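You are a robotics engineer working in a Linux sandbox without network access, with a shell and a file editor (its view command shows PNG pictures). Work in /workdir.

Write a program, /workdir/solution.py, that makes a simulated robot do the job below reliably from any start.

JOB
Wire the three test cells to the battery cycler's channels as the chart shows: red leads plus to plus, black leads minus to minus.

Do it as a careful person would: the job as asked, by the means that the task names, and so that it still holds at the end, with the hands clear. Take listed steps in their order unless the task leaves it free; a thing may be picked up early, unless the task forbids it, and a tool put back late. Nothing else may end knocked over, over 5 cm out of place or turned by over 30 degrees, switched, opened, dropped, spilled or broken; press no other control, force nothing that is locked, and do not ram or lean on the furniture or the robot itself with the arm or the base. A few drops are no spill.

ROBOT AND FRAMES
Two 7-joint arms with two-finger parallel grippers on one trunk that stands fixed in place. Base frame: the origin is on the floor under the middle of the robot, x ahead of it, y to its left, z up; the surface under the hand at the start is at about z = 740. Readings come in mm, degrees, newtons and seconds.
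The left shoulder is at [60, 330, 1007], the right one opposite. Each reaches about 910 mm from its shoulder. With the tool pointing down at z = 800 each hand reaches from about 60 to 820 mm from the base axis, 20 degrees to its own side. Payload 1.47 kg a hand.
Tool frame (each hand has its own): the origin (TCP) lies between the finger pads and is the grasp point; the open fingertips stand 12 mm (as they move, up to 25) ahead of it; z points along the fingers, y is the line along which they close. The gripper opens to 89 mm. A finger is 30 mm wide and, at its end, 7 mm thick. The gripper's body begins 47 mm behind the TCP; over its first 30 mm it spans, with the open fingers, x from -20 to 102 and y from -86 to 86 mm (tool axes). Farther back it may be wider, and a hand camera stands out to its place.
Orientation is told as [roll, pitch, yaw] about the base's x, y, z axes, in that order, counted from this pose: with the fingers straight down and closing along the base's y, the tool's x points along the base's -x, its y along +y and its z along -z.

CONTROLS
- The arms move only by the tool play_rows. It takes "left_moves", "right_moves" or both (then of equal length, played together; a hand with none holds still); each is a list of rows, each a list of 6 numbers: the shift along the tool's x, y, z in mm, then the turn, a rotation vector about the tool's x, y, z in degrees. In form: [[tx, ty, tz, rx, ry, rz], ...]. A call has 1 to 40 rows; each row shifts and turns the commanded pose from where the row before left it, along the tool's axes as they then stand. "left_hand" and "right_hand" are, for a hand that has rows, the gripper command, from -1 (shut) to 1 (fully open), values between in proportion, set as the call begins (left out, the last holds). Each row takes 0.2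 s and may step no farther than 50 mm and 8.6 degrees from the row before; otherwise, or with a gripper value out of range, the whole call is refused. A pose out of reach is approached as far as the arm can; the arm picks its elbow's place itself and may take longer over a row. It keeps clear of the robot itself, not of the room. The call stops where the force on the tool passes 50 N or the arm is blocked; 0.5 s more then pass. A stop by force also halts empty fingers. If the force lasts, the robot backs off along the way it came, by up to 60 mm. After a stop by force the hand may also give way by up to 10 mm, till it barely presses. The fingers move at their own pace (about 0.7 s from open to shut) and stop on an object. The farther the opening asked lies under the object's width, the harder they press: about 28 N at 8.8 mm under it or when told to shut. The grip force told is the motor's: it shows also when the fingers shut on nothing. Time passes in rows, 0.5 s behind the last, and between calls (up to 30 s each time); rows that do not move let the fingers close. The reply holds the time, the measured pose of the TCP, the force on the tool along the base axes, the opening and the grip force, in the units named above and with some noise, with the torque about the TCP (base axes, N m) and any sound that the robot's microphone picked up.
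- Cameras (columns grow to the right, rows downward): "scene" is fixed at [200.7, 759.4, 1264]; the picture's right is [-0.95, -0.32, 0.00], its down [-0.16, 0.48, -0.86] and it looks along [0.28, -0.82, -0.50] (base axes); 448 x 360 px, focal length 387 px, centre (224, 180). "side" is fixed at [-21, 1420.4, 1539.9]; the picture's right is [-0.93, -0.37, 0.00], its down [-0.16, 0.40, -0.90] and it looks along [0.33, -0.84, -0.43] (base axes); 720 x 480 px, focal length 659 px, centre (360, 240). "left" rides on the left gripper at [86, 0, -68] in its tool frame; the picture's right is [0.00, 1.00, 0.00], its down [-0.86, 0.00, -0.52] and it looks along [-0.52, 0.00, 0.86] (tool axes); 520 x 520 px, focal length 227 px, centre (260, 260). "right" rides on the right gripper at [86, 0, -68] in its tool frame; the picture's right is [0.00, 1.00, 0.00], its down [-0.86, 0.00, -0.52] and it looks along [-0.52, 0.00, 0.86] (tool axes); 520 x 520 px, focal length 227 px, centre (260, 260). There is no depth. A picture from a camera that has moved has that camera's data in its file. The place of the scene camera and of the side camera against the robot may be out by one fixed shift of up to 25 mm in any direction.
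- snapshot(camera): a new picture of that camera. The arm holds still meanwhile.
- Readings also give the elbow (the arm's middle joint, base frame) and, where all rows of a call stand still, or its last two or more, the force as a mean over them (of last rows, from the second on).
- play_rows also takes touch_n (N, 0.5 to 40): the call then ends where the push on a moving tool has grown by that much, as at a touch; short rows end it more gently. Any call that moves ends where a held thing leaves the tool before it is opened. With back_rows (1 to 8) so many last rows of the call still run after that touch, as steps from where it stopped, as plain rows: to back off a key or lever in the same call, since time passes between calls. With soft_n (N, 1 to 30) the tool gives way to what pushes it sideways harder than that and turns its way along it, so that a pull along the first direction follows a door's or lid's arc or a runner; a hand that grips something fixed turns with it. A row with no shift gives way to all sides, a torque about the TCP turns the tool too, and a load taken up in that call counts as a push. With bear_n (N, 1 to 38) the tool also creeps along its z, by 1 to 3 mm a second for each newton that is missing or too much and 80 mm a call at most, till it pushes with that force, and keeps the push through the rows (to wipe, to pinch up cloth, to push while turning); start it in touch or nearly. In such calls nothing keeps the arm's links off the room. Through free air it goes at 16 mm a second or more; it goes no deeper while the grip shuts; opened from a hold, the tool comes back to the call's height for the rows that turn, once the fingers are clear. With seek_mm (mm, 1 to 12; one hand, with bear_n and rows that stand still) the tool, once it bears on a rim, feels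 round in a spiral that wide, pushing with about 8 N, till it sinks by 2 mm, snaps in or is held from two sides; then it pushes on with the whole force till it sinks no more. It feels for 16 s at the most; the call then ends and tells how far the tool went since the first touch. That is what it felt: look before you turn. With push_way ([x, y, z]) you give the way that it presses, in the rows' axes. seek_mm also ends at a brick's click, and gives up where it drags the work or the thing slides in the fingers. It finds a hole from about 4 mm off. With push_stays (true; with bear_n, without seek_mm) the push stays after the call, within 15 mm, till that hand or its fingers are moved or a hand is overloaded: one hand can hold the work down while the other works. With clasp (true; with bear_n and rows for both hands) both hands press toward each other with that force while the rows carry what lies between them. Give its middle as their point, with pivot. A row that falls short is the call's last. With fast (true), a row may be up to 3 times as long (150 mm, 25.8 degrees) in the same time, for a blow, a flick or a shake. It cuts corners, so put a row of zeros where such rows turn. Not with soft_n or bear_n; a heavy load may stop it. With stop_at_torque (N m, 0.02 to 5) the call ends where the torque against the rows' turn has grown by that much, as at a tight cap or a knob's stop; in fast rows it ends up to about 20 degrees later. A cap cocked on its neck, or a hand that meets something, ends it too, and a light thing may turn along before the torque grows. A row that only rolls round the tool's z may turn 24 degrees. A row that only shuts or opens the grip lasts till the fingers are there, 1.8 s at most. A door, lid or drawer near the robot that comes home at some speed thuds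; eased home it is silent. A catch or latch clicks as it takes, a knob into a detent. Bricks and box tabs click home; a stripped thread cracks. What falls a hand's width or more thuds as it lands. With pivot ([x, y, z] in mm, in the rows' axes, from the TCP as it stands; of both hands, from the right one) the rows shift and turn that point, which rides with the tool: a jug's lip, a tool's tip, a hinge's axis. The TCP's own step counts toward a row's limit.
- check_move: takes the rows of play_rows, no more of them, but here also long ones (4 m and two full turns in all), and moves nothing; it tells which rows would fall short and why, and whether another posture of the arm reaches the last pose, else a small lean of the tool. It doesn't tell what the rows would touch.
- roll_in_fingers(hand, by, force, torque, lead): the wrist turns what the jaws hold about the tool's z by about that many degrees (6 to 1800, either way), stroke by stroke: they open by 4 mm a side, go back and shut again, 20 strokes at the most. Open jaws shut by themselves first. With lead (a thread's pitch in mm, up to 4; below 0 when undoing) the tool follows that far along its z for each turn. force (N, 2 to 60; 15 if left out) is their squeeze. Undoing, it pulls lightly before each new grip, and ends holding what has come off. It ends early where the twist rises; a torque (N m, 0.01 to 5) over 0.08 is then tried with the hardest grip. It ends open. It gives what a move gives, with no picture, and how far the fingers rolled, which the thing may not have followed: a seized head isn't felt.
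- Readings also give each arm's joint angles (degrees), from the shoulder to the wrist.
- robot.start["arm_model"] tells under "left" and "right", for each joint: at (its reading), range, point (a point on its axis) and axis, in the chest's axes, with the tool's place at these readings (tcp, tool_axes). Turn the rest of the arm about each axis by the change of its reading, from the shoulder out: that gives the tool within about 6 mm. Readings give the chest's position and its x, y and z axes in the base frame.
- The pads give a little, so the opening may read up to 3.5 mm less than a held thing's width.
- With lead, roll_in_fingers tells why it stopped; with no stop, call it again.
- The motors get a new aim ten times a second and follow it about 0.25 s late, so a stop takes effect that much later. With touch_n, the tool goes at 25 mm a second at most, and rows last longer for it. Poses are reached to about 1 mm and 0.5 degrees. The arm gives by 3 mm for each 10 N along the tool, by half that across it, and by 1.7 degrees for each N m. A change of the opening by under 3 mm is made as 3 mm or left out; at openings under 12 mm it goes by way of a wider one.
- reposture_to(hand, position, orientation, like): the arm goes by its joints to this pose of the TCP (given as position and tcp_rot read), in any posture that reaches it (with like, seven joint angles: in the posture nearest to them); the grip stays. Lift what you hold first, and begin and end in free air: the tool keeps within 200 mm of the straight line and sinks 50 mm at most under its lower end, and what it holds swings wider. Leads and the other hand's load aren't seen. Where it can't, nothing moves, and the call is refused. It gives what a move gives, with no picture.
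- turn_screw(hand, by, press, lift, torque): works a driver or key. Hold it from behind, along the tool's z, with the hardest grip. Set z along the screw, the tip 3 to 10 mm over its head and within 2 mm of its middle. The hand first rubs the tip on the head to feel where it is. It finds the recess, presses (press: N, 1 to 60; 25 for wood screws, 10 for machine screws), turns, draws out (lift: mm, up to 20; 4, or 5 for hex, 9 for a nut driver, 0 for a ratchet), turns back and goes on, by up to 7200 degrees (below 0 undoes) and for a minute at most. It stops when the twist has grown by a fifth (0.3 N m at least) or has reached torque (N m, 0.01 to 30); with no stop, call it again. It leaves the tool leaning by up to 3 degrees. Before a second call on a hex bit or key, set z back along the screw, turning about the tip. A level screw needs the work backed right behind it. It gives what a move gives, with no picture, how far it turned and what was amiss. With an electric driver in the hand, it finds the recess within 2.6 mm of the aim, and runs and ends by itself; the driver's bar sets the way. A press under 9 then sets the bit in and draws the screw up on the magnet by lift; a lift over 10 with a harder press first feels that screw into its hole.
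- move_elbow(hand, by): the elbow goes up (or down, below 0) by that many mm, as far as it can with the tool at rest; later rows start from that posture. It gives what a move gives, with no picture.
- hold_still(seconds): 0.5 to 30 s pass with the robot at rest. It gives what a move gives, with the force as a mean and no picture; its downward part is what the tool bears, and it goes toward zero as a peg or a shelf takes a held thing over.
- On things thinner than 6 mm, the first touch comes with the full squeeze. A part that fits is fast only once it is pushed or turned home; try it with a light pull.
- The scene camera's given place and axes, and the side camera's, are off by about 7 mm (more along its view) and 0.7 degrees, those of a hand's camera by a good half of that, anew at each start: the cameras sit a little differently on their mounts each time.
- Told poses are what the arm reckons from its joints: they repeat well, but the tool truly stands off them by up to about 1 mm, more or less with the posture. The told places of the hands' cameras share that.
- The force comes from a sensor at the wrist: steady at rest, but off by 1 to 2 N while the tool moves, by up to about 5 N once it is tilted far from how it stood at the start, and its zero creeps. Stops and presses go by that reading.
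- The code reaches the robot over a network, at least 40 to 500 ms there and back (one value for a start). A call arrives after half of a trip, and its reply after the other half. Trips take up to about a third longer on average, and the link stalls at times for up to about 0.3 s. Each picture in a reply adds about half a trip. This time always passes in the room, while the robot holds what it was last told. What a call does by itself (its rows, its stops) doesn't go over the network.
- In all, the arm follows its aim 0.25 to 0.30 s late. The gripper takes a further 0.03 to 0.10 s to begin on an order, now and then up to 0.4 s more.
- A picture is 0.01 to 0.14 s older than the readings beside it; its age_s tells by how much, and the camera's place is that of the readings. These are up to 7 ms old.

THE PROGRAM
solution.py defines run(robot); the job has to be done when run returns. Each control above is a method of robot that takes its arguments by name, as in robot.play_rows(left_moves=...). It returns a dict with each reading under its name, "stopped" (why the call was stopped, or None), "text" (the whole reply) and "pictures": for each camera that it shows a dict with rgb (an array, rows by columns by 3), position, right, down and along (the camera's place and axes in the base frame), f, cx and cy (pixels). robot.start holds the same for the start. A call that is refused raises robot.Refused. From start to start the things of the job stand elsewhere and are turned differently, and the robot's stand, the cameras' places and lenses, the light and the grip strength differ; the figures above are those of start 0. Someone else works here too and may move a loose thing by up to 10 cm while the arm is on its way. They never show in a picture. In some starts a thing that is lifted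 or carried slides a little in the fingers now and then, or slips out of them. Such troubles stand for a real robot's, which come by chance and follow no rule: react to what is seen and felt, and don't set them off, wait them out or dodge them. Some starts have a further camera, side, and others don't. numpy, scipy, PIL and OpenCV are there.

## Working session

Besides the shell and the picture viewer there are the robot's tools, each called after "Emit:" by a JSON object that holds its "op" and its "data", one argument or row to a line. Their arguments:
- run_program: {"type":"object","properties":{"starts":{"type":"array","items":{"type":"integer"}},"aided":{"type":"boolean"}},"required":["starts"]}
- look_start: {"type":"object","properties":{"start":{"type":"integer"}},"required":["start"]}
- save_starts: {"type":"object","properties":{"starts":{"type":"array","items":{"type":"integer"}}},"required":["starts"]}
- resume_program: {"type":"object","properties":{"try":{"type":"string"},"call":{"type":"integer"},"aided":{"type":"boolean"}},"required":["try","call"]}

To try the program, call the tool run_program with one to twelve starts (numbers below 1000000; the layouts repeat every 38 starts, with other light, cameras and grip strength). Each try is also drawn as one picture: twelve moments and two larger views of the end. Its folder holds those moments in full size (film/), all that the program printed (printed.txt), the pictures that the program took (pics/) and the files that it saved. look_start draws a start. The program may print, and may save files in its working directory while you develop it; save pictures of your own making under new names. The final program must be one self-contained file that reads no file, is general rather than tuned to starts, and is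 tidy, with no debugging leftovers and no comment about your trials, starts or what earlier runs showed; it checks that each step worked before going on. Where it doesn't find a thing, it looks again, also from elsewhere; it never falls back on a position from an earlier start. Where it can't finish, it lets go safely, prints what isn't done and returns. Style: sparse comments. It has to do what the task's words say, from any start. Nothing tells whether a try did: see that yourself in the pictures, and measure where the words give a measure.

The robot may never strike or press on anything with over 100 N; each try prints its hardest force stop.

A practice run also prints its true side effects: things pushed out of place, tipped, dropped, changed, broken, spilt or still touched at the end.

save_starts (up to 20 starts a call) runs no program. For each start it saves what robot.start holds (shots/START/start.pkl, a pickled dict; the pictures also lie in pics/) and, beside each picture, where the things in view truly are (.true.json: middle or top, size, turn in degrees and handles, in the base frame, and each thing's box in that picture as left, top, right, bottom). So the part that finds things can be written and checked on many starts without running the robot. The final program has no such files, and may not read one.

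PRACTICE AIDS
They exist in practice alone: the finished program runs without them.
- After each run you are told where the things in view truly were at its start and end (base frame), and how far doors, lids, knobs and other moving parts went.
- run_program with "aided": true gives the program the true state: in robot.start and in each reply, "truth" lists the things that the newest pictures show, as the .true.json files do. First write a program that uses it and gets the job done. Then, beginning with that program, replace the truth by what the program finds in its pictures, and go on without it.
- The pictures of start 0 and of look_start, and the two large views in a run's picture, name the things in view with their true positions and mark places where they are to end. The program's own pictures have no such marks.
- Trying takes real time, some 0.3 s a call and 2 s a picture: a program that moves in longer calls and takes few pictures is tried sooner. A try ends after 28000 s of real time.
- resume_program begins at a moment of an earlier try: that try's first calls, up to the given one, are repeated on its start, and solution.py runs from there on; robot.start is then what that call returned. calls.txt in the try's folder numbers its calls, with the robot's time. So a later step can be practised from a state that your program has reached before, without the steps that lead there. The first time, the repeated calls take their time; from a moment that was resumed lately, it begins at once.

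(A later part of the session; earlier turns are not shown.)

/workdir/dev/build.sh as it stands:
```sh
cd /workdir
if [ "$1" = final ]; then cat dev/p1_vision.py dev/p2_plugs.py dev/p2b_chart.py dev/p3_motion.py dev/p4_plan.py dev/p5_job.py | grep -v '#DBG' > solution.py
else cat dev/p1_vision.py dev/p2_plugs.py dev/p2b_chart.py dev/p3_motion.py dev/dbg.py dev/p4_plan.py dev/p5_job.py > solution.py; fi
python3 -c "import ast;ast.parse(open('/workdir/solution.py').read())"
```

```bash
cd /workdir; cat dev/p2_plugs.py dev/p2b_chart.py; sh dev/build.sh; ls runs | tail -5
```

```text
# ---------------------------------------------------------------- plugs

class Plug:
    """A plug lying on the table: the middle of its barrel, and the way its pin points."""

    def __init__(self, colour, centre, yaw, score=1.0):
        self.colour, self.centre, self.yaw, self.score = colour, np.array([*centre[:2], PLUG_Z]), wrap(yaw), score
        self.lead, self.tried = None, []
        self.origin = None  # the arm that took it up, and its pose there
        self.leeway = 15.0  # how far off a faint sighting still counts for it

    def point(self, ahead, left=0.0):
        ahead, left = (np.asarray(a, float)[..., None] for a in (ahead, left))
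        return self.centre + ahead * heading(self.yaw) + left * heading(self.yaw + 90)


def gap(a, b):
    return float(np.linalg.norm((a - b)[..., :2]))


def distinct(plugs):
    """The best sighting of each plug, best first."""
    kept = []
    for plug in sorted(plugs, key=lambda p: -p.score):
        if all(np.linalg.norm(other.point([-12, 0, 12]) - plug.centre, axis=1).min() > 10 for other in kept):
            kept.append(plug)
    return kept


def plug_pattern():
    """Points on and round a plug, as (ahead, left), with their weights for its colour and for metal."""
    barrel = np.arange(-15.5, 16, 2.2)
    parts = [(barrel, [-5, -2.5, 0, 2.5, 5], 0.9, 0.0),
             (barrel, [-10, -8, 8, 10], -0.35, 0.0),
             ([19, 21, 23], [-5.5, -3.5, 3.5, 5.5], -0.25, 0.0),
             ([20, 23, 26, 29, 32], [0], 0.0, 0.3),
             ([26, 29, 32], [-5, 5], 0.0, -0.3),
             ([-19, -21, -23], [-2, 0, 2], 0.2, 0.0),
             ([-26, -29, -32], [0], 0.1, 0.0),
             ([-21, -24, -27, -30], [-6, 6], -0.3, 0.0)]
    return np.array([[a, b, *np.divide(weights, len(ahead) * len(left))]
                     for ahead, left, *weights in parts for a in ahead for b in left])


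class TableMap:
    """The table round a view's camera from straight above, at 1 mm a cell: where red and black things are."""

    def __init__(self, view, panels, filled, reach=240):
        self.view, self.filled, eye = view, filled, view.eye()[0]
        self.corner = eye[:2] - reach
        cells = np.stack(np.meshgrid(*[np.arange(2 * reach)] * 2, indexing="ij"), -1)
        self.points = points = np.dstack([cells + self.corner, np.full(cells.shape[:2], PLUG_Z)])
        rgb = view.sample(points)
        self.boxes = np.any([panel.covers(points, margin=2.0) for panel in panels], 0)
        self.seen = ~np.isnan(rgb[..., 0]) & (view.project(points)[..., 1] < FINGERTIP_ROW) & ~self.boxes
        rgb[~self.seen] = 0
        rgb = cv2.GaussianBlur(rgb, (0, 0), 0.6)
        shade = rgb[..., 1:].mean(-1) + 5.0
        usual = np.median(shade[self.seen] if self.seen.any() else 5.0)
        table = ndimage.grey_closing(ndimage.median_filter(np.where(self.boxes, 0.85 * usual, shade), 5), size=43)
        tint, yellow = warmth(rgb), np.log((rgb[..., 1] + 5) / (rgb[..., 2] + 5))
        for image in (tint, yellow):
            image -= np.median(image[self.seen] if self.seen.any() else 0)
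        self.bare = self.seen & (np.abs(tint) < 0.15)
        dark = (0.62 - shade / table + tint.clip(0, 0.22)) / 0.2
        self.solid = np.maximum(dark, (redness(rgb) - 0.25) / 0.1).clip(0, 1) * self.seen
        self.metal = (yellow / 0.08).clip(0, 1) * (1 - self.solid) * self.seen
        red = ((redness(rgb) - 0.08) / 0.17).clip(0, 1)
        self.maps = {RED: self.solid * red, BLACK: self.solid * (1 - red)}
        self.clutter, self.taken = None, self.boxes.astype(np.uint8)
        for socket in filled:
            self.draw(self.taken, eye + (socket.point([0, 52]) - eye) * (eye[2] - PLUG_Z) / (eye[2] - SOCKET_Z), 14, 1)

    def at(self, image, points):
        cells = np.moveaxis(np.asarray(points)[..., :2] - self.corner, -1, 0)
        return ndimage.map_coordinates(image, cells, output=np.float32, order=1)

    def extend(self, other):
        """Fills in what only another map shows."""
        new = ~self.seen & (other.at(other.seen, self.points) > 0.99)
        for mine, theirs in zip((self.solid, *self.maps.values()), (other.solid, *other.maps.values())):
            mine[new] = other.at(theirs, self.points[new])
        self.seen |= new

    def best_fits(self, colour, centres, yaws):
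        """For each centre, the best score of the plug pattern and its yaw."""
        pattern = plug_pattern()
        points = centres[:, None, None] + [pattern[:, :2] @ [heading(yaw)[:2], heading(yaw + 90)[:2]] for yaw in yaws]
        scores = sum(self.at(image, points[:, :, weights != 0]) @ weights[weights != 0]
                     for image, weights in zip((self.maps[colour], self.metal), pattern[:, 2:].T)) - 0.5
        return scores.max(1), np.asarray(yaws)[scores.argmax(1)]

    def plugs(self):
        found = []
        for colour, image in self.maps.items():
            thick = ndimage.uniform_filter(image, 7)[::3, ::3] > 0.8
            seeds = (np.argwhere(thick) * 3 + self.corner)[:3000]
            scores, yaws = self.best_fits(colour, seeds, np.arange(0, 360, 12.0))
            while len(seeds) and scores.max() > 0.35:
                centre, yaw = seeds[scores.argmax()], yaws[scores.argmax()]
                scores[np.linalg.norm(seeds - centre, axis=1) < 8] = 0
                for step in (1.0, 0.4):
                    near = centre + step * np.array(list(itertools.product(range(-3, 4), repeat=2)))
                    score, turn = self.best_fits(colour, near, yaw + 2 * step * np.arange(-4, 5))
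                    best = score > score.max() - 0.01
                    centre, yaw = near[best].mean(0), turn[best].mean()
                found.append(Plug(colour, centre, yaw, score.max()))
        found = [plug for plug in found if self.at(self.solid, plug.point(*np.mgrid[-14:15, -4:5])).mean() > 0.86]
        return [plug for plug in distinct(found) if plug.score > 0.4 and self.shows(plug)]

    def shows(self, plug):
        """Whether a plug there would lie on the table and show whole, too steeply for its shadow to blur its outline."""
        sight = plug.centre - self.view.eye()[0]
        steep = abs(sight @ heading(plug.yaw + 90)) < -0.6 * sight[2] and np.linalg.norm(sight[:2]) < -0.85 * sight[2]
        sides = [plug.point(*np.mgrid[-30:31:2, side:side + 30:2]) for side in (-38, 8)]
        bare, box = (self.at(image, sides).mean((1, 2)) for image in (self.bare, self.boxes))
        on_table = min(*bare + box, bare.mean()) > 0.25 and self.at(self.taken, plug.point([0]))[0] < 0.5
        whole = self.at(self.seen | self.boxes, plug.point([-32, -32, 20, 20], [-8, 8, -8, 8])).min() > 0.9
        return steep and on_table and whole

    def cord(self, plug):
        """The plug's cord as far as it shows, traced back from the plug as (point, yaw toward the plug)."""
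        point, yaw, path = plug.point(-BOOT_END), plug.yaw, []
        turns = np.arange(-24.0, 25.0, 3.0)
        for _ in range(int(CORD_LENGTH / 2 / TRACE_STEP)):
            rays = point - np.array([heading(yaw + turn) for turn in turns])[:, None] * np.arange(3.0, 14.0)[:, None]
            beside = 2.0 * np.array([heading(yaw + turn + 90) for turn in turns])[:, None]
            own = (2 * self.at(self.maps[plug.colour], rays) + self.at(self.solid, rays + beside)
                   + self.at(self.solid, rays - beside) + self.at(self.solid, rays)).mean(1) / 5
            if own.max() < 0.25:
                break
            yaw += turns[np.argmax(own - 0.1 * (turns / 24) ** 2)]
            point = point - TRACE_STEP * heading(yaw)
            if np.linalg.norm(point - plug.centre) < 30:
                break
            path.append((point, yaw))
        return path

    def draw(self, image, points, thickness, value):
        cells = np.rint(np.asarray(points)[:, 1::-1] - self.corner[::-1]).astype(np.int32)
        cv2.polylines(image, [cells], False, value, thickness)

    def mark_clutter(self, plug, others):
        """Marks where a finger coming down might meet anything but this plug and its own cord.

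        One picture doesn't tell a cord's height, so near filled sockets it counts at every height it may hang at.
        """
        foreign = (self.solid > 0.6).astype(np.uint8)
        self.draw(foreign, [plug.point(-BOOT_END), *[point for point, _ in self.cord(plug)]], 11, 0)
        foreign |= self.solid - self.maps[plug.colour] > 0.6
        self.draw(foreign, plug.point([-13, 9]), 22, 0)
        self.draw(foreign, plug.point([-BOOT_END, 32]), 11, 0)
        foreign = cv2.morphologyEx(foreign, cv2.MORPH_OPEN, np.ones((2, 2), np.uint8)).astype(np.float32)
        clutter, eye = foreign.copy(), self.view.eye()[0]
        for other in others:
            self.draw(foreign, other.point([-22, 24]), 18, 0)
        hanging = np.zeros(foreign.shape, np.uint8)
        for socket in self.filled:
            self.draw(hanging, socket.point([0, 60]), 330, 1)
        for z in np.arange(PLUG_Z + 7, SOCKET_Z, 7):
            scale = (eye[2] - z) / (eye[2] - PLUG_Z)
            shift = (1 - scale) * (eye[:2] - self.corner)[::-1]
            raised = cv2.warpAffine(foreign, np.column_stack([scale * np.eye(2), shift]), foreign.shape)
            clutter = np.maximum(clutter, raised * hanging)
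        for other in others:
            self.draw(clutter, other.point([-BOOT_END, 34]), 5, 1)
        for socket in self.filled:
            self.draw(clutter, socket.point([0, 25]), 44, 1)
            self.draw(clutter, socket.point([0, 60]), 8, 1)
        self.clutter = clutter

    def overlap(self, places, yaw, area, unseen=0.0):
        """The square mm of clutter in a (rear, front, half width) area set at each place; what isn't seen may count too."""
        rear, front, half = area
        spots = np.mgrid[rear:front + 0.1:2, -half:half + 0.1:2].reshape(2, -1).T
        points = np.asarray(places)[..., None, :] + spots @ [heading(yaw), heading(yaw + 90)]
        return 4 * np.maximum(self.at(self.clutter, points), unseen and unseen * (1 - self.at(self.seen, points))).sum(-1)


class Hold:
    """A way to take a plug, or its cord `arc` behind it, with the hand turned by `skew` from the yaw `along` it."""

    def __init__(self, plug, place, along, skew, arc=0.0):
        self.plug, self.place, self.yaw, self.skew, self.arc = plug, place, along + skew, skew, arc
        self.ahead = (place - plug.centre) @ heading(plug.yaw)
        self.flip = 180.0 * (abs(skew) > 90)
        slant = abs(np.tan(np.radians(skew)))
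        self.opening = (14.0 if arc else OPENING) + 30 * slant
        self.drawback = (20 + arc / 6 if arc else abs(self.ahead + GRIP_BACK) / 2) + 12 * slant + self.flip / 30

    def blockage(self, table):
        """The clutter under the open fingers, and more where this hold has been tried already."""
        repeats = sum(gap(self.place, place) < (20 if self.arc else 7) for place in self.plug.tried)
        return table.overlap(self.place, self.yaw, (-16, 16, self.opening / 2 + 9), unseen=0.5) + 60 * repeats

    def suits_plugging(self):
        return not self.arc and abs(self.skew) <= 20 and GRIP_BACK - 1 < -self.ahead < 12

    def draws(self):
        """Ways to draw the plug with this hold, as (where the hand goes, its turn, the plug afterwards)."""
        plug, yaw = self.plug, wrap(self.yaw - self.flip)
        for way, length in itertools.product(range(0, 360, 15), (28, 40, 55, 75, 100, 140)):
            goal = self.place + length * heading(way)
            if not self.arc:
                new_yaw = np.clip(yaw, -12, 12)
                yield goal, new_yaw - yaw, Plug(plug.colour, goal - self.ahead * heading(new_yaw), new_yaw)
            elif gap(goal, plug.centre) > self.arc + 35:
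                new_yaw = yaw_of(plug.centre - goal)
                yield goal, 0.0, Plug(plug.colour, goal + self.arc * heading(new_yaw), new_yaw)


# ---------------------------------------------------------------- chart

CELLS, CHANNELS = "ABCD", "1234"
GLYPHS = """
.+####.. .####+.. ..+##+.. .#####.. ...+#+.. ..+##+.. ..+##+.. ..+###+.
.+####+. .#####+. .######. .######. ..+###.. .######. .#####+. ..+###+.
.+####+. .##++##. .##++##. .##++##. ..####.. .##++##. .##++##. ..####+.
.+####+. .##.+##. .##..##. .##..##. ...+##.. .##..##. .++.+##. ..#####.
.+####+. .##++##. .##..##. .##..##. ...+##.. .++.+##. ....###. .+#+###.
.##+##+. .#####+. .##..++. .##..##. ...+##.. ....##+. ...+##+. .+#+###.
.##++#+. .#####+. .##..... .##..##. ...+##.. ...+##.. ...+##+. .##.+##.
.##++##. .##++##. .##..... .##..##. ...+##.. ..+##+.. ....+##. .##.+##.
.##++##. .##..##. .##..##. .##..##. ...+##.. ..##+... .++..##. +##+###.
.######. .##..##. .##..##. .##..##. ...+##.. .+##.... +##..##+ +######+
+######+ .##++##. .##++##. .##++##. ...+##.. .##+.... +##++##. +######+
+##++##+ .#####+. .######. .######. ...+##.. .######. .######. ....###.
+#+..+#+ .####+.. ..+##+.. .#####.. ...+##.. .######. ..+##+.. ....+#+.
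"""


def glyph_likeness(glyph, name):
    place = (CELLS + CHANNELS).index(name)
    art = [[".+#".index(mark) for mark in line.split()[place]] for line in GLYPHS.strip().splitlines()]
    return np.corrcoef(glyph.ravel(), np.ravel(art))[0, 1]


def read_glyph(ink, names):
    """The rightmost letter or digit in a strip of ink, or None unless it is plain which it is."""
    labels, _ = ndimage.label(ink > 0.5)
    boxes = [box for box in ndimage.find_objects(labels) if 0.45 < (box[0].stop - box[0].start) / len(ink) < 0.8]
    if not boxes:
        return None
    rows, columns = max(boxes, key=lambda box: box[1].stop)
    height = rows.stop - rows.start
    middle = ((columns.start + columns.stop - 1) / 2, (rows.start + rows.stop - 1) / 2)
    glyph = cv2.getRectSubPix(ink, (round(0.62 * height), height), middle)
    glyph = cv2.resize(glyph, (8, 13), interpolation=cv2.INTER_AREA)
    (second, _), (best, name) = sorted((glyph_likeness(glyph, name), name) for name in names)[-2:]
    return name if best > 0.8 and best - second > 0.02 else None


def read_chart(view, cycler):
    """The chart's wired rows that can be read, as (cell, channel); each row is found by its red line."""
    up, right = np.meshgrid(np.arange(340, -40, -1.0), np.arange(-380, 380, 1.0), indexing="ij")
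    foot = np.array([cycler.pose[0] + 200, cycler.pose[1], TABLE_Z])
    slope = np.sin(CHART_LEAN) * heading(0) + np.cos(CHART_LEAN) * UP
    rgb = view.sample(foot + up[..., None] * slope + right[..., None] * heading(-90), outside=0)
    paper = cv2.morphologyEx(cv2.GaussianBlur(rgb, (0, 0), 1.5), cv2.MORPH_CLOSE, np.ones((25, 25)))
    shade = (rgb + 5) / (paper + 5)
    labels, _ = ndimage.label(ndimage.uniform_filter(shade[..., 0] - shade[..., 1], (1, 3)) > 0.09)
    wiring = []
    for label, (rows, columns) in enumerate(ndimage.find_objects(labels), 1):
        if not (55 < columns.stop - columns.start < 130 and rows.stop - rows.start < 25):
            continue
        y, x = np.nonzero(labels == label)
        slant, half = np.polyfit(x, y, 1)[0], (x.max() - x.min()) / 2
        row = []
        for names, first in ((CELLS, -3.3), (CHANNELS, 2.3)):
            down, along = np.meshgrid(np.arange(-0.35, 0.8, 0.02), first + np.arange(0, 1.6, 0.02), indexing="ij")
            places = [y.mean() + half * (down + slant * along), x.mean() + half * along]
            ink = 1 - ndimage.map_coordinates(shade[..., 1], places, order=1, cval=1.0)
            row.append(read_glyph((ink / max(np.percentile(ink, 97), 0.3)).astype(np.float32), names))
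        if all(row):
            wiring.append(tuple(row))
    return wiring
033_start117
033_start118
033_start121
033_start122
033_start123
```

Emit:
{"op": "run_program", "data": {
  "starts": [155,159,161,167,177,215,178,179,163,156,164,166],
  "aided": true
}}

```text
start 155: the program ran to its end; ended at 791 s after 516 calls; force stops 0; side effects: none; picture: runs/034_start155/film.png
truly, at the start (base frame, mm): red test lead middle [335.0, 283.0, 743.0]; red banana plug middle [482.0, 265.0, 746.0], turned -107.0 degrees; red banana plug middle [467.0, 216.0, 746.0], turned -107.0 degrees; black test lead middle [347.0, 86.0, 743.0]; black banana plug middle [489.0, 130.0, 746.0], turned -83.0 degrees; black banana plug middle [496.0, 79.0, 746.0], turned -83.0 degrees; red test lead middle [404.0, -5.0, 743.0]; red banana plug middle [549.0, 32.0, 746.0], turned -82.0 degrees; red banana plug middle [551.0, -20.0, 746.0], turned -86.0 degrees; black test lead middle [362.0, -78.0, 743.0]; black banana plug middle [504.0, -95.0, 746.0], turned -104.0 degrees; black banana plug middle [500.0, -144.0, 746.0], turned -107.0 degrees; red test lead middle [410.0, -260.0, 745.0]; red banana plug middle [544.0, -195.0, 746.0], turned -66.0 degrees; red banana plug middle [555.0, -240.0, 747.0], turned -71.0 degrees; black test lead middle [382.0, -255.0, 743.0]
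truly, at the end (base frame, mm): red test lead middle [458.0, 157.0, 762.0]; red banana plug middle [600.0, 231.0, 790.0], turned -90.0 degrees; red banana plug middle [595.0, 82.0, 790.0], turned -84.0 degrees; black test lead middle [461.0, 113.0, 760.0]; black banana plug middle [600.0, 193.0, 790.0], turned -90.0 degrees; black banana plug middle [599.0, 44.0, 790.0], turned -84.0 degrees; red test lead middle [533.0, 116.0, 783.0]; red banana plug middle [611.0, -69.0, 790.0], turned -85.0 degrees; red banana plug middle [600.0, 307.0, 790.0], turned -90.0 degrees; black test lead middle [515.0, 77.0, 778.0]; black banana plug middle [614.0, -107.0, 790.0], turned -85.0 degrees; black banana plug middle [600.0, 269.0, 790.0], turned -90.0 degrees; red test lead middle [488.0, -242.0, 762.0]; red banana plug middle [618.0, -145.0, 790.0], turned -84.0 degrees; red banana plug middle [626.0, -341.0, 790.0], turned -96.0 degrees; black test lead middle [486.0, -279.0, 763.0]
Trouble with CH 4 -: a black plug couldn't be got clear of the cords.
All three cells are wired.
shifts 5 alarms 0 bad 0 pics 83 margin 136

start 159: the program ran to its end; ended at 730 s after 455 calls; force stops 0; side effects: none; picture: runs/034_start159/film.png
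truly, at the start (base frame, mm): red test lead middle [335.0, 241.0, 743.0]; red banana plug middle [478.0, 282.0, 746.0], turned -84.0 degrees; red banana plug middle [484.0, 231.0, 746.0], turned -84.0 degrees; black test lead middle [397.0, 98.0, 743.0]; black banana plug middle [533.0, 178.0, 746.0], turned -60.0 degrees; black banana plug middle [533.0, 119.0, 746.0], turned -69.0 degrees; red test lead middle [376.0, 0.0, 743.0]; red banana plug middle [500.0, 75.0, 746.0], turned -64.0 degrees; red banana plug middle [523.0, 36.0, 746.0], turned -68.0 degrees; black test lead middle [392.0, -48.0, 743.0]; black banana plug middle [541.0, -44.0, 746.0], turned -97.0 degrees; black banana plug middle [533.0, -94.0, 746.0], turned -96.0 degrees; red test lead middle [373.0, -126.0, 743.0]; red banana plug middle [519.0, -151.0, 746.0], turned -110.0 degrees; red banana plug middle [502.0, -200.0, 746.0], turned -110.0 degrees; black test lead middle [401.0, -335.0, 743.0]
truly, at the end (base frame, mm): red test lead middle [485.0, 154.0, 765.0]; red banana plug middle [613.0, 84.0, 790.0], turned -90.0 degrees; red banana plug middle [615.0, 228.0, 790.0], turned -79.0 degrees; black test lead middle [479.0, 114.0, 759.0]; black banana plug middle [622.0, 191.0, 790.0], turned -79.0 degrees; black banana plug middle [613.0, 46.0, 790.0], turned -90.0 degrees; red test lead middle [538.0, 111.0, 784.0]; red banana plug middle [614.0, -68.0, 790.0], turned -90.0 degrees; red banana plug middle [601.0, 303.0, 790.0], turned -79.0 degrees; black test lead middle [521.0, 83.0, 783.0]; black banana plug middle [614.0, -106.0, 790.0], turned -90.0 degrees; black banana plug middle [608.0, 266.0, 790.0], turned -79.0 degrees; red test lead middle [482.0, -235.0, 763.0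]; red banana plug middle [614.0, -144.0, 790.0], turned -90.0 degrees; red banana plug middle [622.0, -343.0, 790.0], turned -100.0 degrees; black test lead middle [493.0, -282.0, 766.0]
All three cells are wired.
shifts 6 alarms 0 bad 0 pics 75 margin 149

start 161: the program ran to its end; ended at 759 s after 417 calls; force stops 0; side effects: none; picture: runs/034_start161/film.png
truly, at the start (base frame, mm): red test lead middle [336.0, 268.0, 743.0]; red banana plug middle [484.0, 277.0, 746.0], turned -97.0 degrees; red banana plug middle [478.0, 225.0, 746.0], turned -97.0 degrees; black test lead middle [314.0, 164.0, 743.0]; black banana plug middle [462.0, 143.0, 746.0], turned -108.0 degrees; black banana plug middle [445.0, 94.0, 746.0], turned -108.0 degrees; red test lead middle [308.0, -29.0, 743.0]; red banana plug middle [453.0, 27.0, 746.0], turned -82.0 degrees; red banana plug middle [450.0, -31.0, 746.0], turned -75.0 degrees; black test lead middle [305.0, -53.0, 745.0]; black banana plug middle [445.0, -71.0, 747.0], turned -107.0 degrees; black banana plug middle [444.0, -120.0, 746.0], turned -111.0 degrees; red test lead middle [298.0, -258.0, 743.0]; red banana plug middle [432.0, -193.0, 746.0], turned -74.0 degrees; red banana plug middle [446.0, -243.0, 746.0], turned -74.0 degrees; black test lead middle [387.0, -453.0, 743.0]
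truly, at the end (base frame, mm): red test lead middle [419.0, 165.0, 763.0]; red banana plug middle [548.0, 90.0, 790.0], turned -87.0 degrees; red banana plug middle [545.0, 233.0, 790.0], turned -93.0 degrees; black test lead middle [409.0, 119.0, 760.0]; black banana plug middle [543.0, 195.0, 790.0], turned -93.0 degrees; black banana plug middle [551.0, 52.0, 790.0], turned -87.0 degrees; red test lead middle [453.0, 121.0, 772.0]; red banana plug middle [549.0, 308.0, 790.0], turned -93.0 degrees; red banana plug middle [557.0, -62.0, 790.0], turned -87.0 degrees; black test lead middle [462.0, 84.0, 779.0]; black banana plug middle [559.0, -100.0, 790.0], turned -87.0 degrees; black banana plug middle [547.0, 270.0, 790.0], turned -92.0 degrees; red test lead middle [440.0, -255.0, 763.0]; red banana plug middle [561.0, -138.0, 790.0], turned -87.0 degrees; red banana plug middle [585.0, -357.0, 790.0], turned -89.0 degrees; black test lead middle [460.0, -298.0, 764.0]
All three cells are wired.
shifts 3 alarms 0 bad 0 pics 67 margin 109

start 167: the program ran to its end; ended at 728 s after 405 calls; force stops 0; side effects: none; picture: runs/034_start167/film.png
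truly, at the start (base frame, mm): red test lead middle [292.0, 292.0, 742.0]; red banana plug middle [434.0, 343.0, 746.0], turned -75.0 degrees; red banana plug middle [437.0, 296.0, 746.0], turned -84.0 degrees; black test lead middle [413.0, 199.0, 744.0]; black banana plug middle [546.0, 268.0, 746.0], turned -75.0 degrees; black banana plug middle [561.0, 217.0, 746.0], turned -72.0 degrees; red test lead middle [385.0, 216.0, 743.0]; red banana plug middle [523.0, 167.0, 747.0], turned -122.0 degrees; red banana plug middle [501.0, 119.0, 746.0], turned -115.0 degrees; black test lead middle [387.0, 34.0, 743.0]; black banana plug middle [535.0, 41.0, 746.0], turned -97.0 degrees; black banana plug middle [529.0, -10.0, 746.0], turned -97.0 degrees; red test lead middle [367.0, -154.0, 744.0]; red banana plug middle [501.0, -90.0, 746.0], turned -79.0 degrees; red banana plug middle [514.0, -140.0, 746.0], turned -74.0 degrees; black test lead middle [361.0, -180.0, 744.0]
truly, at the end (base frame, mm): red test lead middle [491.0, 264.0, 762.0]; red banana plug middle [630.0, 198.0, 790.0], turned -96.0 degrees; red banana plug middle [612.0, 335.0, 790.0], turned -87.0 degrees; black test lead middle [482.0, 219.0, 760.0]; black banana plug middle [614.0, 297.0, 790.0], turned -87.0 degrees; black banana plug middle [626.0, 160.0, 790.0], turned -96.0 degrees; red test lead middle [523.0, 229.0, 775.0]; red banana plug middle [614.0, 47.0, 790.0], turned -97.0 degrees; red banana plug middle [609.0, 411.0, 790.0], turned -87.0 degrees; black test lead middle [512.0, 193.0, 778.0]; black banana plug middle [610.0, 9.0, 790.0], turned -96.0 degrees; black banana plug middle [611.0, 373.0, 790.0], turned -88.0 degrees; red test lead middle [477.0, -136.0, 764.0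]; red banana plug middle [606.0, -29.0, 790.0], turned -96.0 degrees; red banana plug middle [613.0, -252.0, 790.0], turned -91.0 degrees; black test lead middle [474.0, -178.0, 765.0]
All three cells are wired.
shifts 2 alarms 0 bad 0 pics 69 margin 123

start 177: the program ran to its end; ended at 861 s after 521 calls; force stops 0; side effects: none; picture: runs/034_start177/film.png
truly, at the start (base frame, mm): red test lead middle [384.0, 317.0, 743.0]; red banana plug middle [520.0, 257.0, 746.0], turned -124.0 degrees; red banana plug middle [491.0, 214.0, 746.0], turned -124.0 degrees; black test lead middle [314.0, 171.0, 743.0]; black banana plug middle [454.0, 119.0, 746.0], turned -120.0 degrees; black banana plug middle [428.0, 74.0, 746.0], turned -120.0 degrees; red test lead middle [297.0, -45.0, 743.0]; red banana plug middle [444.0, -24.0, 746.0], turned -92.0 degrees; red banana plug middle [443.0, -76.0, 746.0], turned -92.0 degrees; black test lead middle [345.0, -174.0, 743.0]; black banana plug middle [483.0, -120.0, 746.0], turned -79.0 degrees; black banana plug middle [493.0, -171.0, 746.0], turned -79.0 degrees; red test lead middle [334.0, -306.0, 744.0]; red banana plug middle [471.0, -251.0, 746.0], turned -82.0 degrees; red banana plug middle [484.0, -302.0, 746.0], turned -79.0 degrees; black test lead middle [314.0, -335.0, 743.0]
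truly, at the end (base frame, mm): red test lead middle [456.0, 126.0, 764.0]; red banana plug middle [554.0, 44.0, 790.0], turned -92.0 degrees; red banana plug middle [606.0, 164.0, 790.0], turned -73.0 degrees; black test lead middle [450.0, 84.0, 762.0]; black banana plug middle [618.0, 128.0, 790.0], turned -73.0 degrees; black banana plug middle [553.0, 6.0, 790.0], turned -92.0 degrees; red test lead middle [456.0, 65.0, 769.0]; red banana plug middle [583.0, 236.0, 790.0], turned -72.0 degrees; red banana plug middle [550.0, -108.0, 790.0], turned -92.0 degrees; black test lead middle [472.0, 25.0, 774.0]; black banana plug middle [549.0, -146.0, 790.0], turned -92.0 degrees; black banana plug middle [595.0, 200.0, 790.0], turned -72.0 degrees; red test lead middle [420.0, -301.0, 763.0]; red banana plug middle [547.0, -184.0, 790.0], turned -92.0 degrees; red banana plug middle [559.0, -400.0, 790.0], turned -86.0 degrees; black test lead middle [420.0, -339.0, 765.0]
Trouble with cell D +: a red plug couldn't be got clear of the cords.
All three cells are wired.
shifts 6 alarms 0 bad 0 pics 83 margin 101

start 215: the program ran to its end; ended at 692 s after 444 calls; force stops 0; side effects: none; picture: runs/034_start215/film.png
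truly, at the start (base frame, mm): red test lead middle [384.0, 316.0, 743.0]; red banana plug middle [520.0, 257.0, 746.0], turned -124.0 degrees; red banana plug middle [491.0, 214.0, 746.0], turned -124.0 degrees; black test lead middle [314.0, 170.0, 743.0]; black banana plug middle [454.0, 119.0, 746.0], turned -120.0 degrees; black banana plug middle [428.0, 74.0, 746.0], turned -120.0 degrees; red test lead middle [297.0, -45.0, 743.0]; red banana plug middle [444.0, -24.0, 746.0], turned -92.0 degrees; red banana plug middle [443.0, -76.0, 746.0], turned -92.0 degrees; black test lead middle [345.0, -174.0, 743.0]; black banana plug middle [483.0, -120.0, 746.0], turned -79.0 degrees; black banana plug middle [493.0, -171.0, 746.0], turned -79.0 degrees; red test lead middle [334.0, -306.0, 744.0]; red banana plug middle [471.0, -251.0, 746.0], turned -82.0 degrees; red banana plug middle [484.0, -302.0, 746.0], turned -79.0 degrees; black test lead middle [314.0, -335.0, 743.0]
truly, at the end (base frame, mm): red test lead middle [457.0, 129.0, 764.0]; red banana plug middle [554.0, 44.0, 790.0], turned -92.0 degrees; red banana plug middle [606.0, 164.0, 790.0], turned -73.0 degrees; black test lead middle [451.0, 84.0, 762.0]; black banana plug middle [617.0, 128.0, 790.0], turned -73.0 degrees; black banana plug middle [553.0, 6.0, 790.0], turned -92.0 degrees; red test lead middle [456.0, 65.0, 769.0]; red banana plug middle [583.0, 236.0, 790.0], turned -72.0 degrees; red banana plug middle [550.0, -108.0, 790.0], turned -92.0 degrees; black test lead middle [472.0, 25.0, 774.0]; black banana plug middle [548.0, -146.0, 790.0], turned -92.0 degrees; black banana plug middle [595.0, 200.0, 790.0], turned -73.0 degrees; red test lead middle [470.0, -322.0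, 770.0]; red banana plug middle [547.0, -184.0, 790.0], turned -92.0 degrees; red banana plug middle [559.0, -400.0, 790.0], turned -86.0 degrees; black test lead middle [432.0, -359.0, 762.0]
All three cells are wired.
shifts 5 alarms 0 bad 0 pics 73 margin 97

start 178: the program ran to its end; ended at 690 s after 473 calls; force stops 0; side effects: none; picture: runs/034_start178/film.png
truly, at the start (base frame, mm): red test lead middle [352.0, 164.0, 743.0]; red banana plug middle [463.0, 263.0, 746.0], turned -58.0 degrees; red banana plug middle [490.0, 219.0, 746.0], turned -58.0 degrees; black test lead middle [315.0, 68.0, 743.0]; black banana plug middle [436.0, 154.0, 746.0], turned -65.0 degrees; black banana plug middle [459.0, 107.0, 746.0], turned -65.0 degrees; red test lead middle [363.0, -14.0, 743.0]; red banana plug middle [506.0, 25.0, 746.0], turned -85.0 degrees; red banana plug middle [511.0, -27.0, 746.0], turned -85.0 degrees; black test lead middle [313.0, -146.0, 743.0]; black banana plug middle [446.0, -80.0, 746.0], turned -73.0 degrees; black banana plug middle [461.0, -130.0, 746.0], turned -73.0 degrees; red test lead middle [359.0, -258.0, 743.0]; red banana plug middle [502.0, -219.0, 746.0], turned -85.0 degrees; red banana plug middle [507.0, -271.0, 746.0], turned -85.0 degrees; black test lead middle [302.0, -409.0, 743.0]
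truly, at the end (base frame, mm): red test lead middle [428.0, 163.0, 763.0]; red banana plug middle [549.0, 96.0, 790.0], turned -88.0 degrees; red banana plug middle [567.0, 231.0, 790.0], turned -87.0 degrees; black test lead middle [420.0, 131.0, 761.0]; black banana plug middle [569.0, 193.0, 790.0], turned -87.0 degrees; black banana plug middle [550.0, 58.0, 790.0], turned -87.0 degrees; red test lead middle [455.0, 124.0, 773.0]; red banana plug middle [563.0, 307.0, 790.0], turned -87.0 degrees; red banana plug middle [556.0, -56.0, 790.0], turned -88.0 degrees; black test lead middle [466.0, 86.0, 774.0]; black banana plug middle [558.0, -94.0, 790.0], turned -88.0 degrees; black banana plug middle [565.0, 269.0, 790.0], turned -87.0 degrees; red test lead middle [427.0, -239.0, 765.0]; red banana plug middle [559.0, -132.0, 790.0], turned -87.0 degrees; red banana plug middle [563.0, -343.0, 790.0], turned -104.0 degrees; black test lead middle [423.0, -257.0, 765.0]
All three cells are wired.
shifts 6 alarms 0 bad 0 pics 78 margin 117

start 179: the program ran to its end; ended at 735 s after 456 calls; force stops 0; side effects: none; picture: runs/034_start179/film.png
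truly, at the start (base frame, mm): red test lead middle [462.0, 252.0, 743.0]; red banana plug middle [602.0, 302.0, 746.0], turned -80.0 degrees; red banana plug middle [611.0, 250.0, 746.0], turned -80.0 degrees; black test lead middle [412.0, 185.0, 744.0]; black banana plug middle [557.0, 211.0, 746.0], turned -86.0 degrees; black banana plug middle [559.0, 175.0, 747.0], turned -92.0 degrees; red test lead middle [473.0, 132.0, 743.0]; red banana plug middle [614.0, 84.0, 746.0], turned -116.0 degrees; red banana plug middle [588.0, 39.0, 746.0], turned -115.0 degrees; black test lead middle [474.0, -37.0, 743.0]; black banana plug middle [622.0, -21.0, 746.0], turned -93.0 degrees; black banana plug middle [618.0, -73.0, 746.0], turned -93.0 degrees; red test lead middle [418.0, -150.0, 743.0]; red banana plug middle [567.0, -143.0, 746.0], turned -97.0 degrees; red banana plug middle [560.0, -194.0, 746.0], turned -97.0 degrees; black test lead middle [403.0, -262.0, 743.0]
truly, at the end (base frame, mm): red test lead middle [563.0, 194.0, 767.0]; red banana plug middle [686.0, 139.0, 790.0], turned -89.0 degrees; red banana plug middle [704.0, 258.0, 790.0], turned 114.0 degrees; black test lead middle [565.0, 162.0, 762.0]; black banana plug middle [719.0, 223.0, 790.0], turned -66.0 degrees; black banana plug middle [686.0, 101.0, 790.0], turned -89.0 degrees; red test lead middle [591.0, 145.0, 777.0]; red banana plug middle [688.0, -13.0, 790.0], turned -90.0 degrees; red banana plug middle [674.0, 327.0, 790.0], turned -66.0 degrees; black test lead middle [593.0, 109.0, 776.0]; black banana plug middle [688.0, -51.0, 790.0], turned -90.0 degrees; black banana plug middle [689.0, 293.0, 790.0], turned -66.0 degrees; red test lead middle [542.0, -168.0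, 763.0]; red banana plug middle [689.0, -89.0, 790.0], turned -89.0 degrees; red banana plug middle [662.0, -290.0, 790.0], turned -99.0 degrees; black test lead middle [551.0, -218.0, 766.0]
All three cells are wired.
shifts 3 alarms 0 bad 0 pics 78 margin 150

start 163: the program ran to its end; ended at 653 s after 397 calls; force stops 0; side effects: none; picture: runs/034_start163/film.png
truly, at the start (base frame, mm): red test lead middle [415.0, 203.0, 743.0]; red banana plug middle [554.0, 256.0, 746.0], turned -79.0 degrees; red banana plug middle [564.0, 205.0, 746.0], turned -79.0 degrees; black test lead middle [313.0, -39.0, 743.0]; black banana plug middle [448.0, 23.0, 746.0], turned -75.0 degrees; black banana plug middle [461.0, -27.0, 747.0], turned -77.0 degrees; red test lead middle [399.0, -35.0, 746.0]; red banana plug middle [546.0, -34.0, 746.0], turned -99.0 degrees; red banana plug middle [537.0, -85.0, 746.0], turned -100.0 degrees; black test lead middle [395.0, -95.0, 743.0]; black banana plug middle [539.0, -134.0, 746.0], turned -108.0 degrees; black banana plug middle [516.0, -180.0, 746.0], turned -115.0 degrees; red test lead middle [400.0, -235.0, 743.0]; red banana plug middle [548.0, -250.0, 746.0], turned -106.0 degrees; red banana plug middle [534.0, -300.0, 746.0], turned -106.0 degrees; black test lead middle [419.0, -442.0, 743.0]
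truly, at the end (base frame, mm): red test lead middle [497.0, 113.0, 767.0]; red banana plug middle [651.0, 162.0, 790.0], turned -84.0 degrees; red banana plug middle [586.0, 38.0, 790.0], turned -90.0 degrees; black test lead middle [519.0, 100.0, 772.0]; black banana plug middle [655.0, 124.0, 790.0], turned -84.0 degrees; black banana plug middle [586.0, 0.0, 790.0], turned -90.0 degrees; red test lead middle [508.0, 66.0, 777.0]; red banana plug middle [644.0, 238.0, 790.0], turned -84.0 degrees; red banana plug middle [585.0, -114.0, 790.0], turned -90.0 degrees; black test lead middle [517.0, 29.0, 775.0]; black banana plug middle [585.0, -152.0, 790.0], turned -90.0 degrees; black banana plug middle [648.0, 200.0, 790.0], turned -84.0 degrees; red test lead middle [462.0, -292.0, 764.0]; red banana plug middle [585.0, -190.0, 790.0], turned -90.0 degrees; red banana plug middle [608.0, -394.0, 790.0], turned -93.0 degrees; black test lead middle [476.0, -339.0, 766.0]
All three cells are wired.
shifts 3 alarms 0 bad 0 pics 65 margin 120

start 156: the program ran to its end; ended at 732 s after 431 calls; force stops 0; side effects: none; picture: runs/034_start156/film.png
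truly, at the start (base frame, mm): red test lead middle [330.0, 295.0, 743.0]; red banana plug middle [475.0, 265.0, 746.0], turned -112.0 degrees; red banana plug middle [456.0, 217.0, 746.0], turned -112.0 degrees; black test lead middle [345.0, 54.0, 743.0]; black banana plug middle [490.0, 87.0, 746.0], turned -87.0 degrees; black banana plug middle [493.0, 35.0, 746.0], turned -87.0 degrees; red test lead middle [329.0, -103.0, 743.0]; red banana plug middle [450.0, -17.0, 746.0], turned -65.0 degrees; red banana plug middle [473.0, -64.0, 746.0], turned -65.0 degrees; black test lead middle [298.0, -188.0, 744.0]; black banana plug middle [402.0, -107.0, 747.0], turned -73.0 degrees; black banana plug middle [449.0, -133.0, 746.0], turned -64.0 degrees; red test lead middle [344.0, -244.0, 744.0]; red banana plug middle [465.0, -240.0, 746.0], turned -113.0 degrees; red banana plug middle [504.0, -272.0, 746.0], turned -99.0 degrees; black test lead middle [309.0, -419.0, 743.0]
truly, at the end (base frame, mm): red test lead middle [475.0, 101.0, 765.0]; red banana plug middle [587.0, 43.0, 790.0], turned -93.0 degrees; red banana plug middle [622.0, 166.0, 790.0], turned -77.0 degrees; black test lead middle [471.0, 87.0, 762.0]; black banana plug middle [630.0, 129.0, 790.0], turned -77.0 degrees; black banana plug middle [585.0, 5.0, 790.0], turned -93.0 degrees; red test lead middle [485.0, 69.0, 769.0]; red banana plug middle [605.0, 240.0, 790.0], turned -77.0 degrees; red banana plug middle [580.0, -109.0, 790.0], turned -93.0 degrees; black test lead middle [506.0, 27.0, 775.0]; black banana plug middle [578.0, -147.0, 790.0], turned -93.0 degrees; black banana plug middle [613.0, 203.0, 790.0], turned -76.0 degrees; red test lead middle [430.0, -280.0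, 764.0]; red banana plug middle [576.0, -185.0, 790.0], turned -92.0 degrees; red banana plug middle [549.0, -403.0, 790.0], turned -92.0 degrees; black test lead middle [427.0, -324.0, 765.0]
All three cells are wired.
shifts 4 alarms 0 bad 0 pics 72 margin 128

start 164: the program ran to its end; ended at 711 s after 402 calls; force stops 0; side effects: none; picture: runs/034_start164/film.png
truly, at the start (base frame, mm): red test lead middle [333.0, 177.0, 744.0]; red banana plug middle [465.0, 252.0, 747.0], turned -69.0 degrees; red banana plug middle [474.0, 210.0, 746.0], turned -72.0 degrees; black test lead middle [432.0, 188.0, 743.0]; black banana plug middle [577.0, 224.0, 746.0], turned -87.0 degrees; black banana plug middle [579.0, 172.0, 746.0], turned -82.0 degrees; red test lead middle [379.0, 33.0, 743.0]; red banana plug middle [527.0, 19.0, 746.0], turned -105.0 degrees; red banana plug middle [513.0, -31.0, 746.0], turned -105.0 degrees; black test lead middle [380.0, -82.0, 743.0]; black banana plug middle [528.0, -93.0, 746.0], turned -104.0 degrees; black banana plug middle [515.0, -144.0, 746.0], turned -104.0 degrees; red test lead middle [354.0, -186.0, 743.0]; red banana plug middle [502.0, -198.0, 746.0], turned -105.0 degrees; red banana plug middle [489.0, -248.0, 746.0], turned -105.0 degrees; black test lead middle [424.0, -388.0, 743.0]
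truly, at the end (base frame, mm): red test lead middle [470.0, 169.0, 761.0]; red banana plug middle [629.0, 235.0, 790.0], turned -89.0 degrees; red banana plug middle [590.0, 99.0, 790.0], turned -89.0 degrees; black test lead middle [474.0, 154.0, 762.0]; black banana plug middle [629.0, 197.0, 790.0], turned -90.0 degrees; black banana plug middle [591.0, 61.0, 790.0], turned -89.0 degrees; red test lead middle [508.0, 134.0, 773.0]; red banana plug middle [629.0, 311.0, 790.0], turned -89.0 degrees; red banana plug middle [593.0, -53.0, 790.0], turned -89.0 degrees; black test lead middle [516.0, 94.0, 775.0]; black banana plug middle [594.0, -91.0, 790.0], turned -89.0 degrees; black banana plug middle [629.0, 273.0, 790.0], turned -89.0 degrees; red test lead middle [471.0, -240.0, 763.0]; red banana plug middle [595.0, -129.0, 790.0], turned -89.0 degrees; red banana plug middle [614.0, -343.0, 790.0], turned -91.0 degrees; black test lead middle [488.0, -282.0, 765.0]
All three cells are wired.
shifts 3 alarms 0 bad 0 pics 66 margin 158

start 166: the program ran to its end; ended at 2173 s after 1343 calls; force stops 0; side effects: none; picture: runs/034_start166/film.png
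truly, at the start (base frame, mm): red test lead middle [327.0, 235.0, 743.0]; red banana plug middle [453.0, 312.0, 746.0], turned -68.0 degrees; red banana plug middle [473.0, 264.0, 746.0], turned -72.0 degrees; black test lead middle [337.0, 183.0, 745.0]; black banana plug middle [495.0, 195.0, 746.0], turned -88.0 degrees; black banana plug middle [469.0, 158.0, 746.0], turned -85.0 degrees; red test lead middle [375.0, 113.0, 743.0]; red banana plug middle [519.0, 102.0, 746.0], turned -101.0 degrees; red banana plug middle [513.0, 50.0, 746.0], turned -107.0 degrees; black test lead middle [304.0, -13.0, 743.0]; black banana plug middle [451.0, 10.0, 746.0], turned -91.0 degrees; black banana plug middle [450.0, -42.0, 746.0], turned -91.0 degrees; red test lead middle [370.0, -181.0, 743.0]; red banana plug middle [517.0, -158.0, 746.0], turned -91.0 degrees; red banana plug middle [516.0, -210.0, 746.0], turned -91.0 degrees; black test lead middle [364.0, -397.0, 743.0]
truly, at the end (base frame, mm): red test lead middle [438.0, 152.0, 757.0]; red banana plug middle [502.0, 187.0, 793.0], turned -69.0 degrees; red banana plug middle [505.0, 314.0, 746.0], turned 1.0 degrees; black test lead middle [422.0, 39.0, 758.0]; black banana plug middle [516.0, 151.0, 791.0], turned -69.0 degrees; black banana plug middle [568.0, 54.0, 790.0], turned -86.0 degrees; red test lead middle [416.0, 86.0, 777.0]; red banana plug middle [474.0, 257.0, 797.0], turned -69.0 degrees; red banana plug middle [575.0, -60.0, 790.0], turned -86.0 degrees; black test lead middle [435.0, 35.0, 767.0]; black banana plug middle [578.0, -98.0, 790.0], turned -87.0 degrees; black banana plug middle [421.0, 165.0, 757.0], turned 3.0 degrees; red test lead middle [436.0, -233.0, 764.0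]; red banana plug middle [581.0, -136.0, 790.0], turned -86.0 degrees; red banana plug middle [561.0, -344.0, 790.0], turned -92.0 degrees; black test lead middle [436.0, -274.0, 765.0]
Trouble with cell A +: a red plug couldn't be got clear of the cords.
Trouble with CH 1 +: a red plug couldn't be got clear of the cords.
Trouble with CH 1 +: a red plug wasn't found.
Trouble with cell A -: a plug didn't go home in cell A -.
Trouble with cell A -: a plug didn't go home in cell A -.
Trouble with cell A -: a black plug wasn't found.
Trouble with CH 1 +: a red plug wasn't found.
Trouble with cell A -: a black plug wasn't found.
Trouble with CH 1 +: a red plug wasn't found.
Trouble with cell A -: a black plug wasn't found.
Not done: no plug in CH 1 +, cell A -.
shifts 9 alarms 8 bad 0 pics 304 margin 69
```

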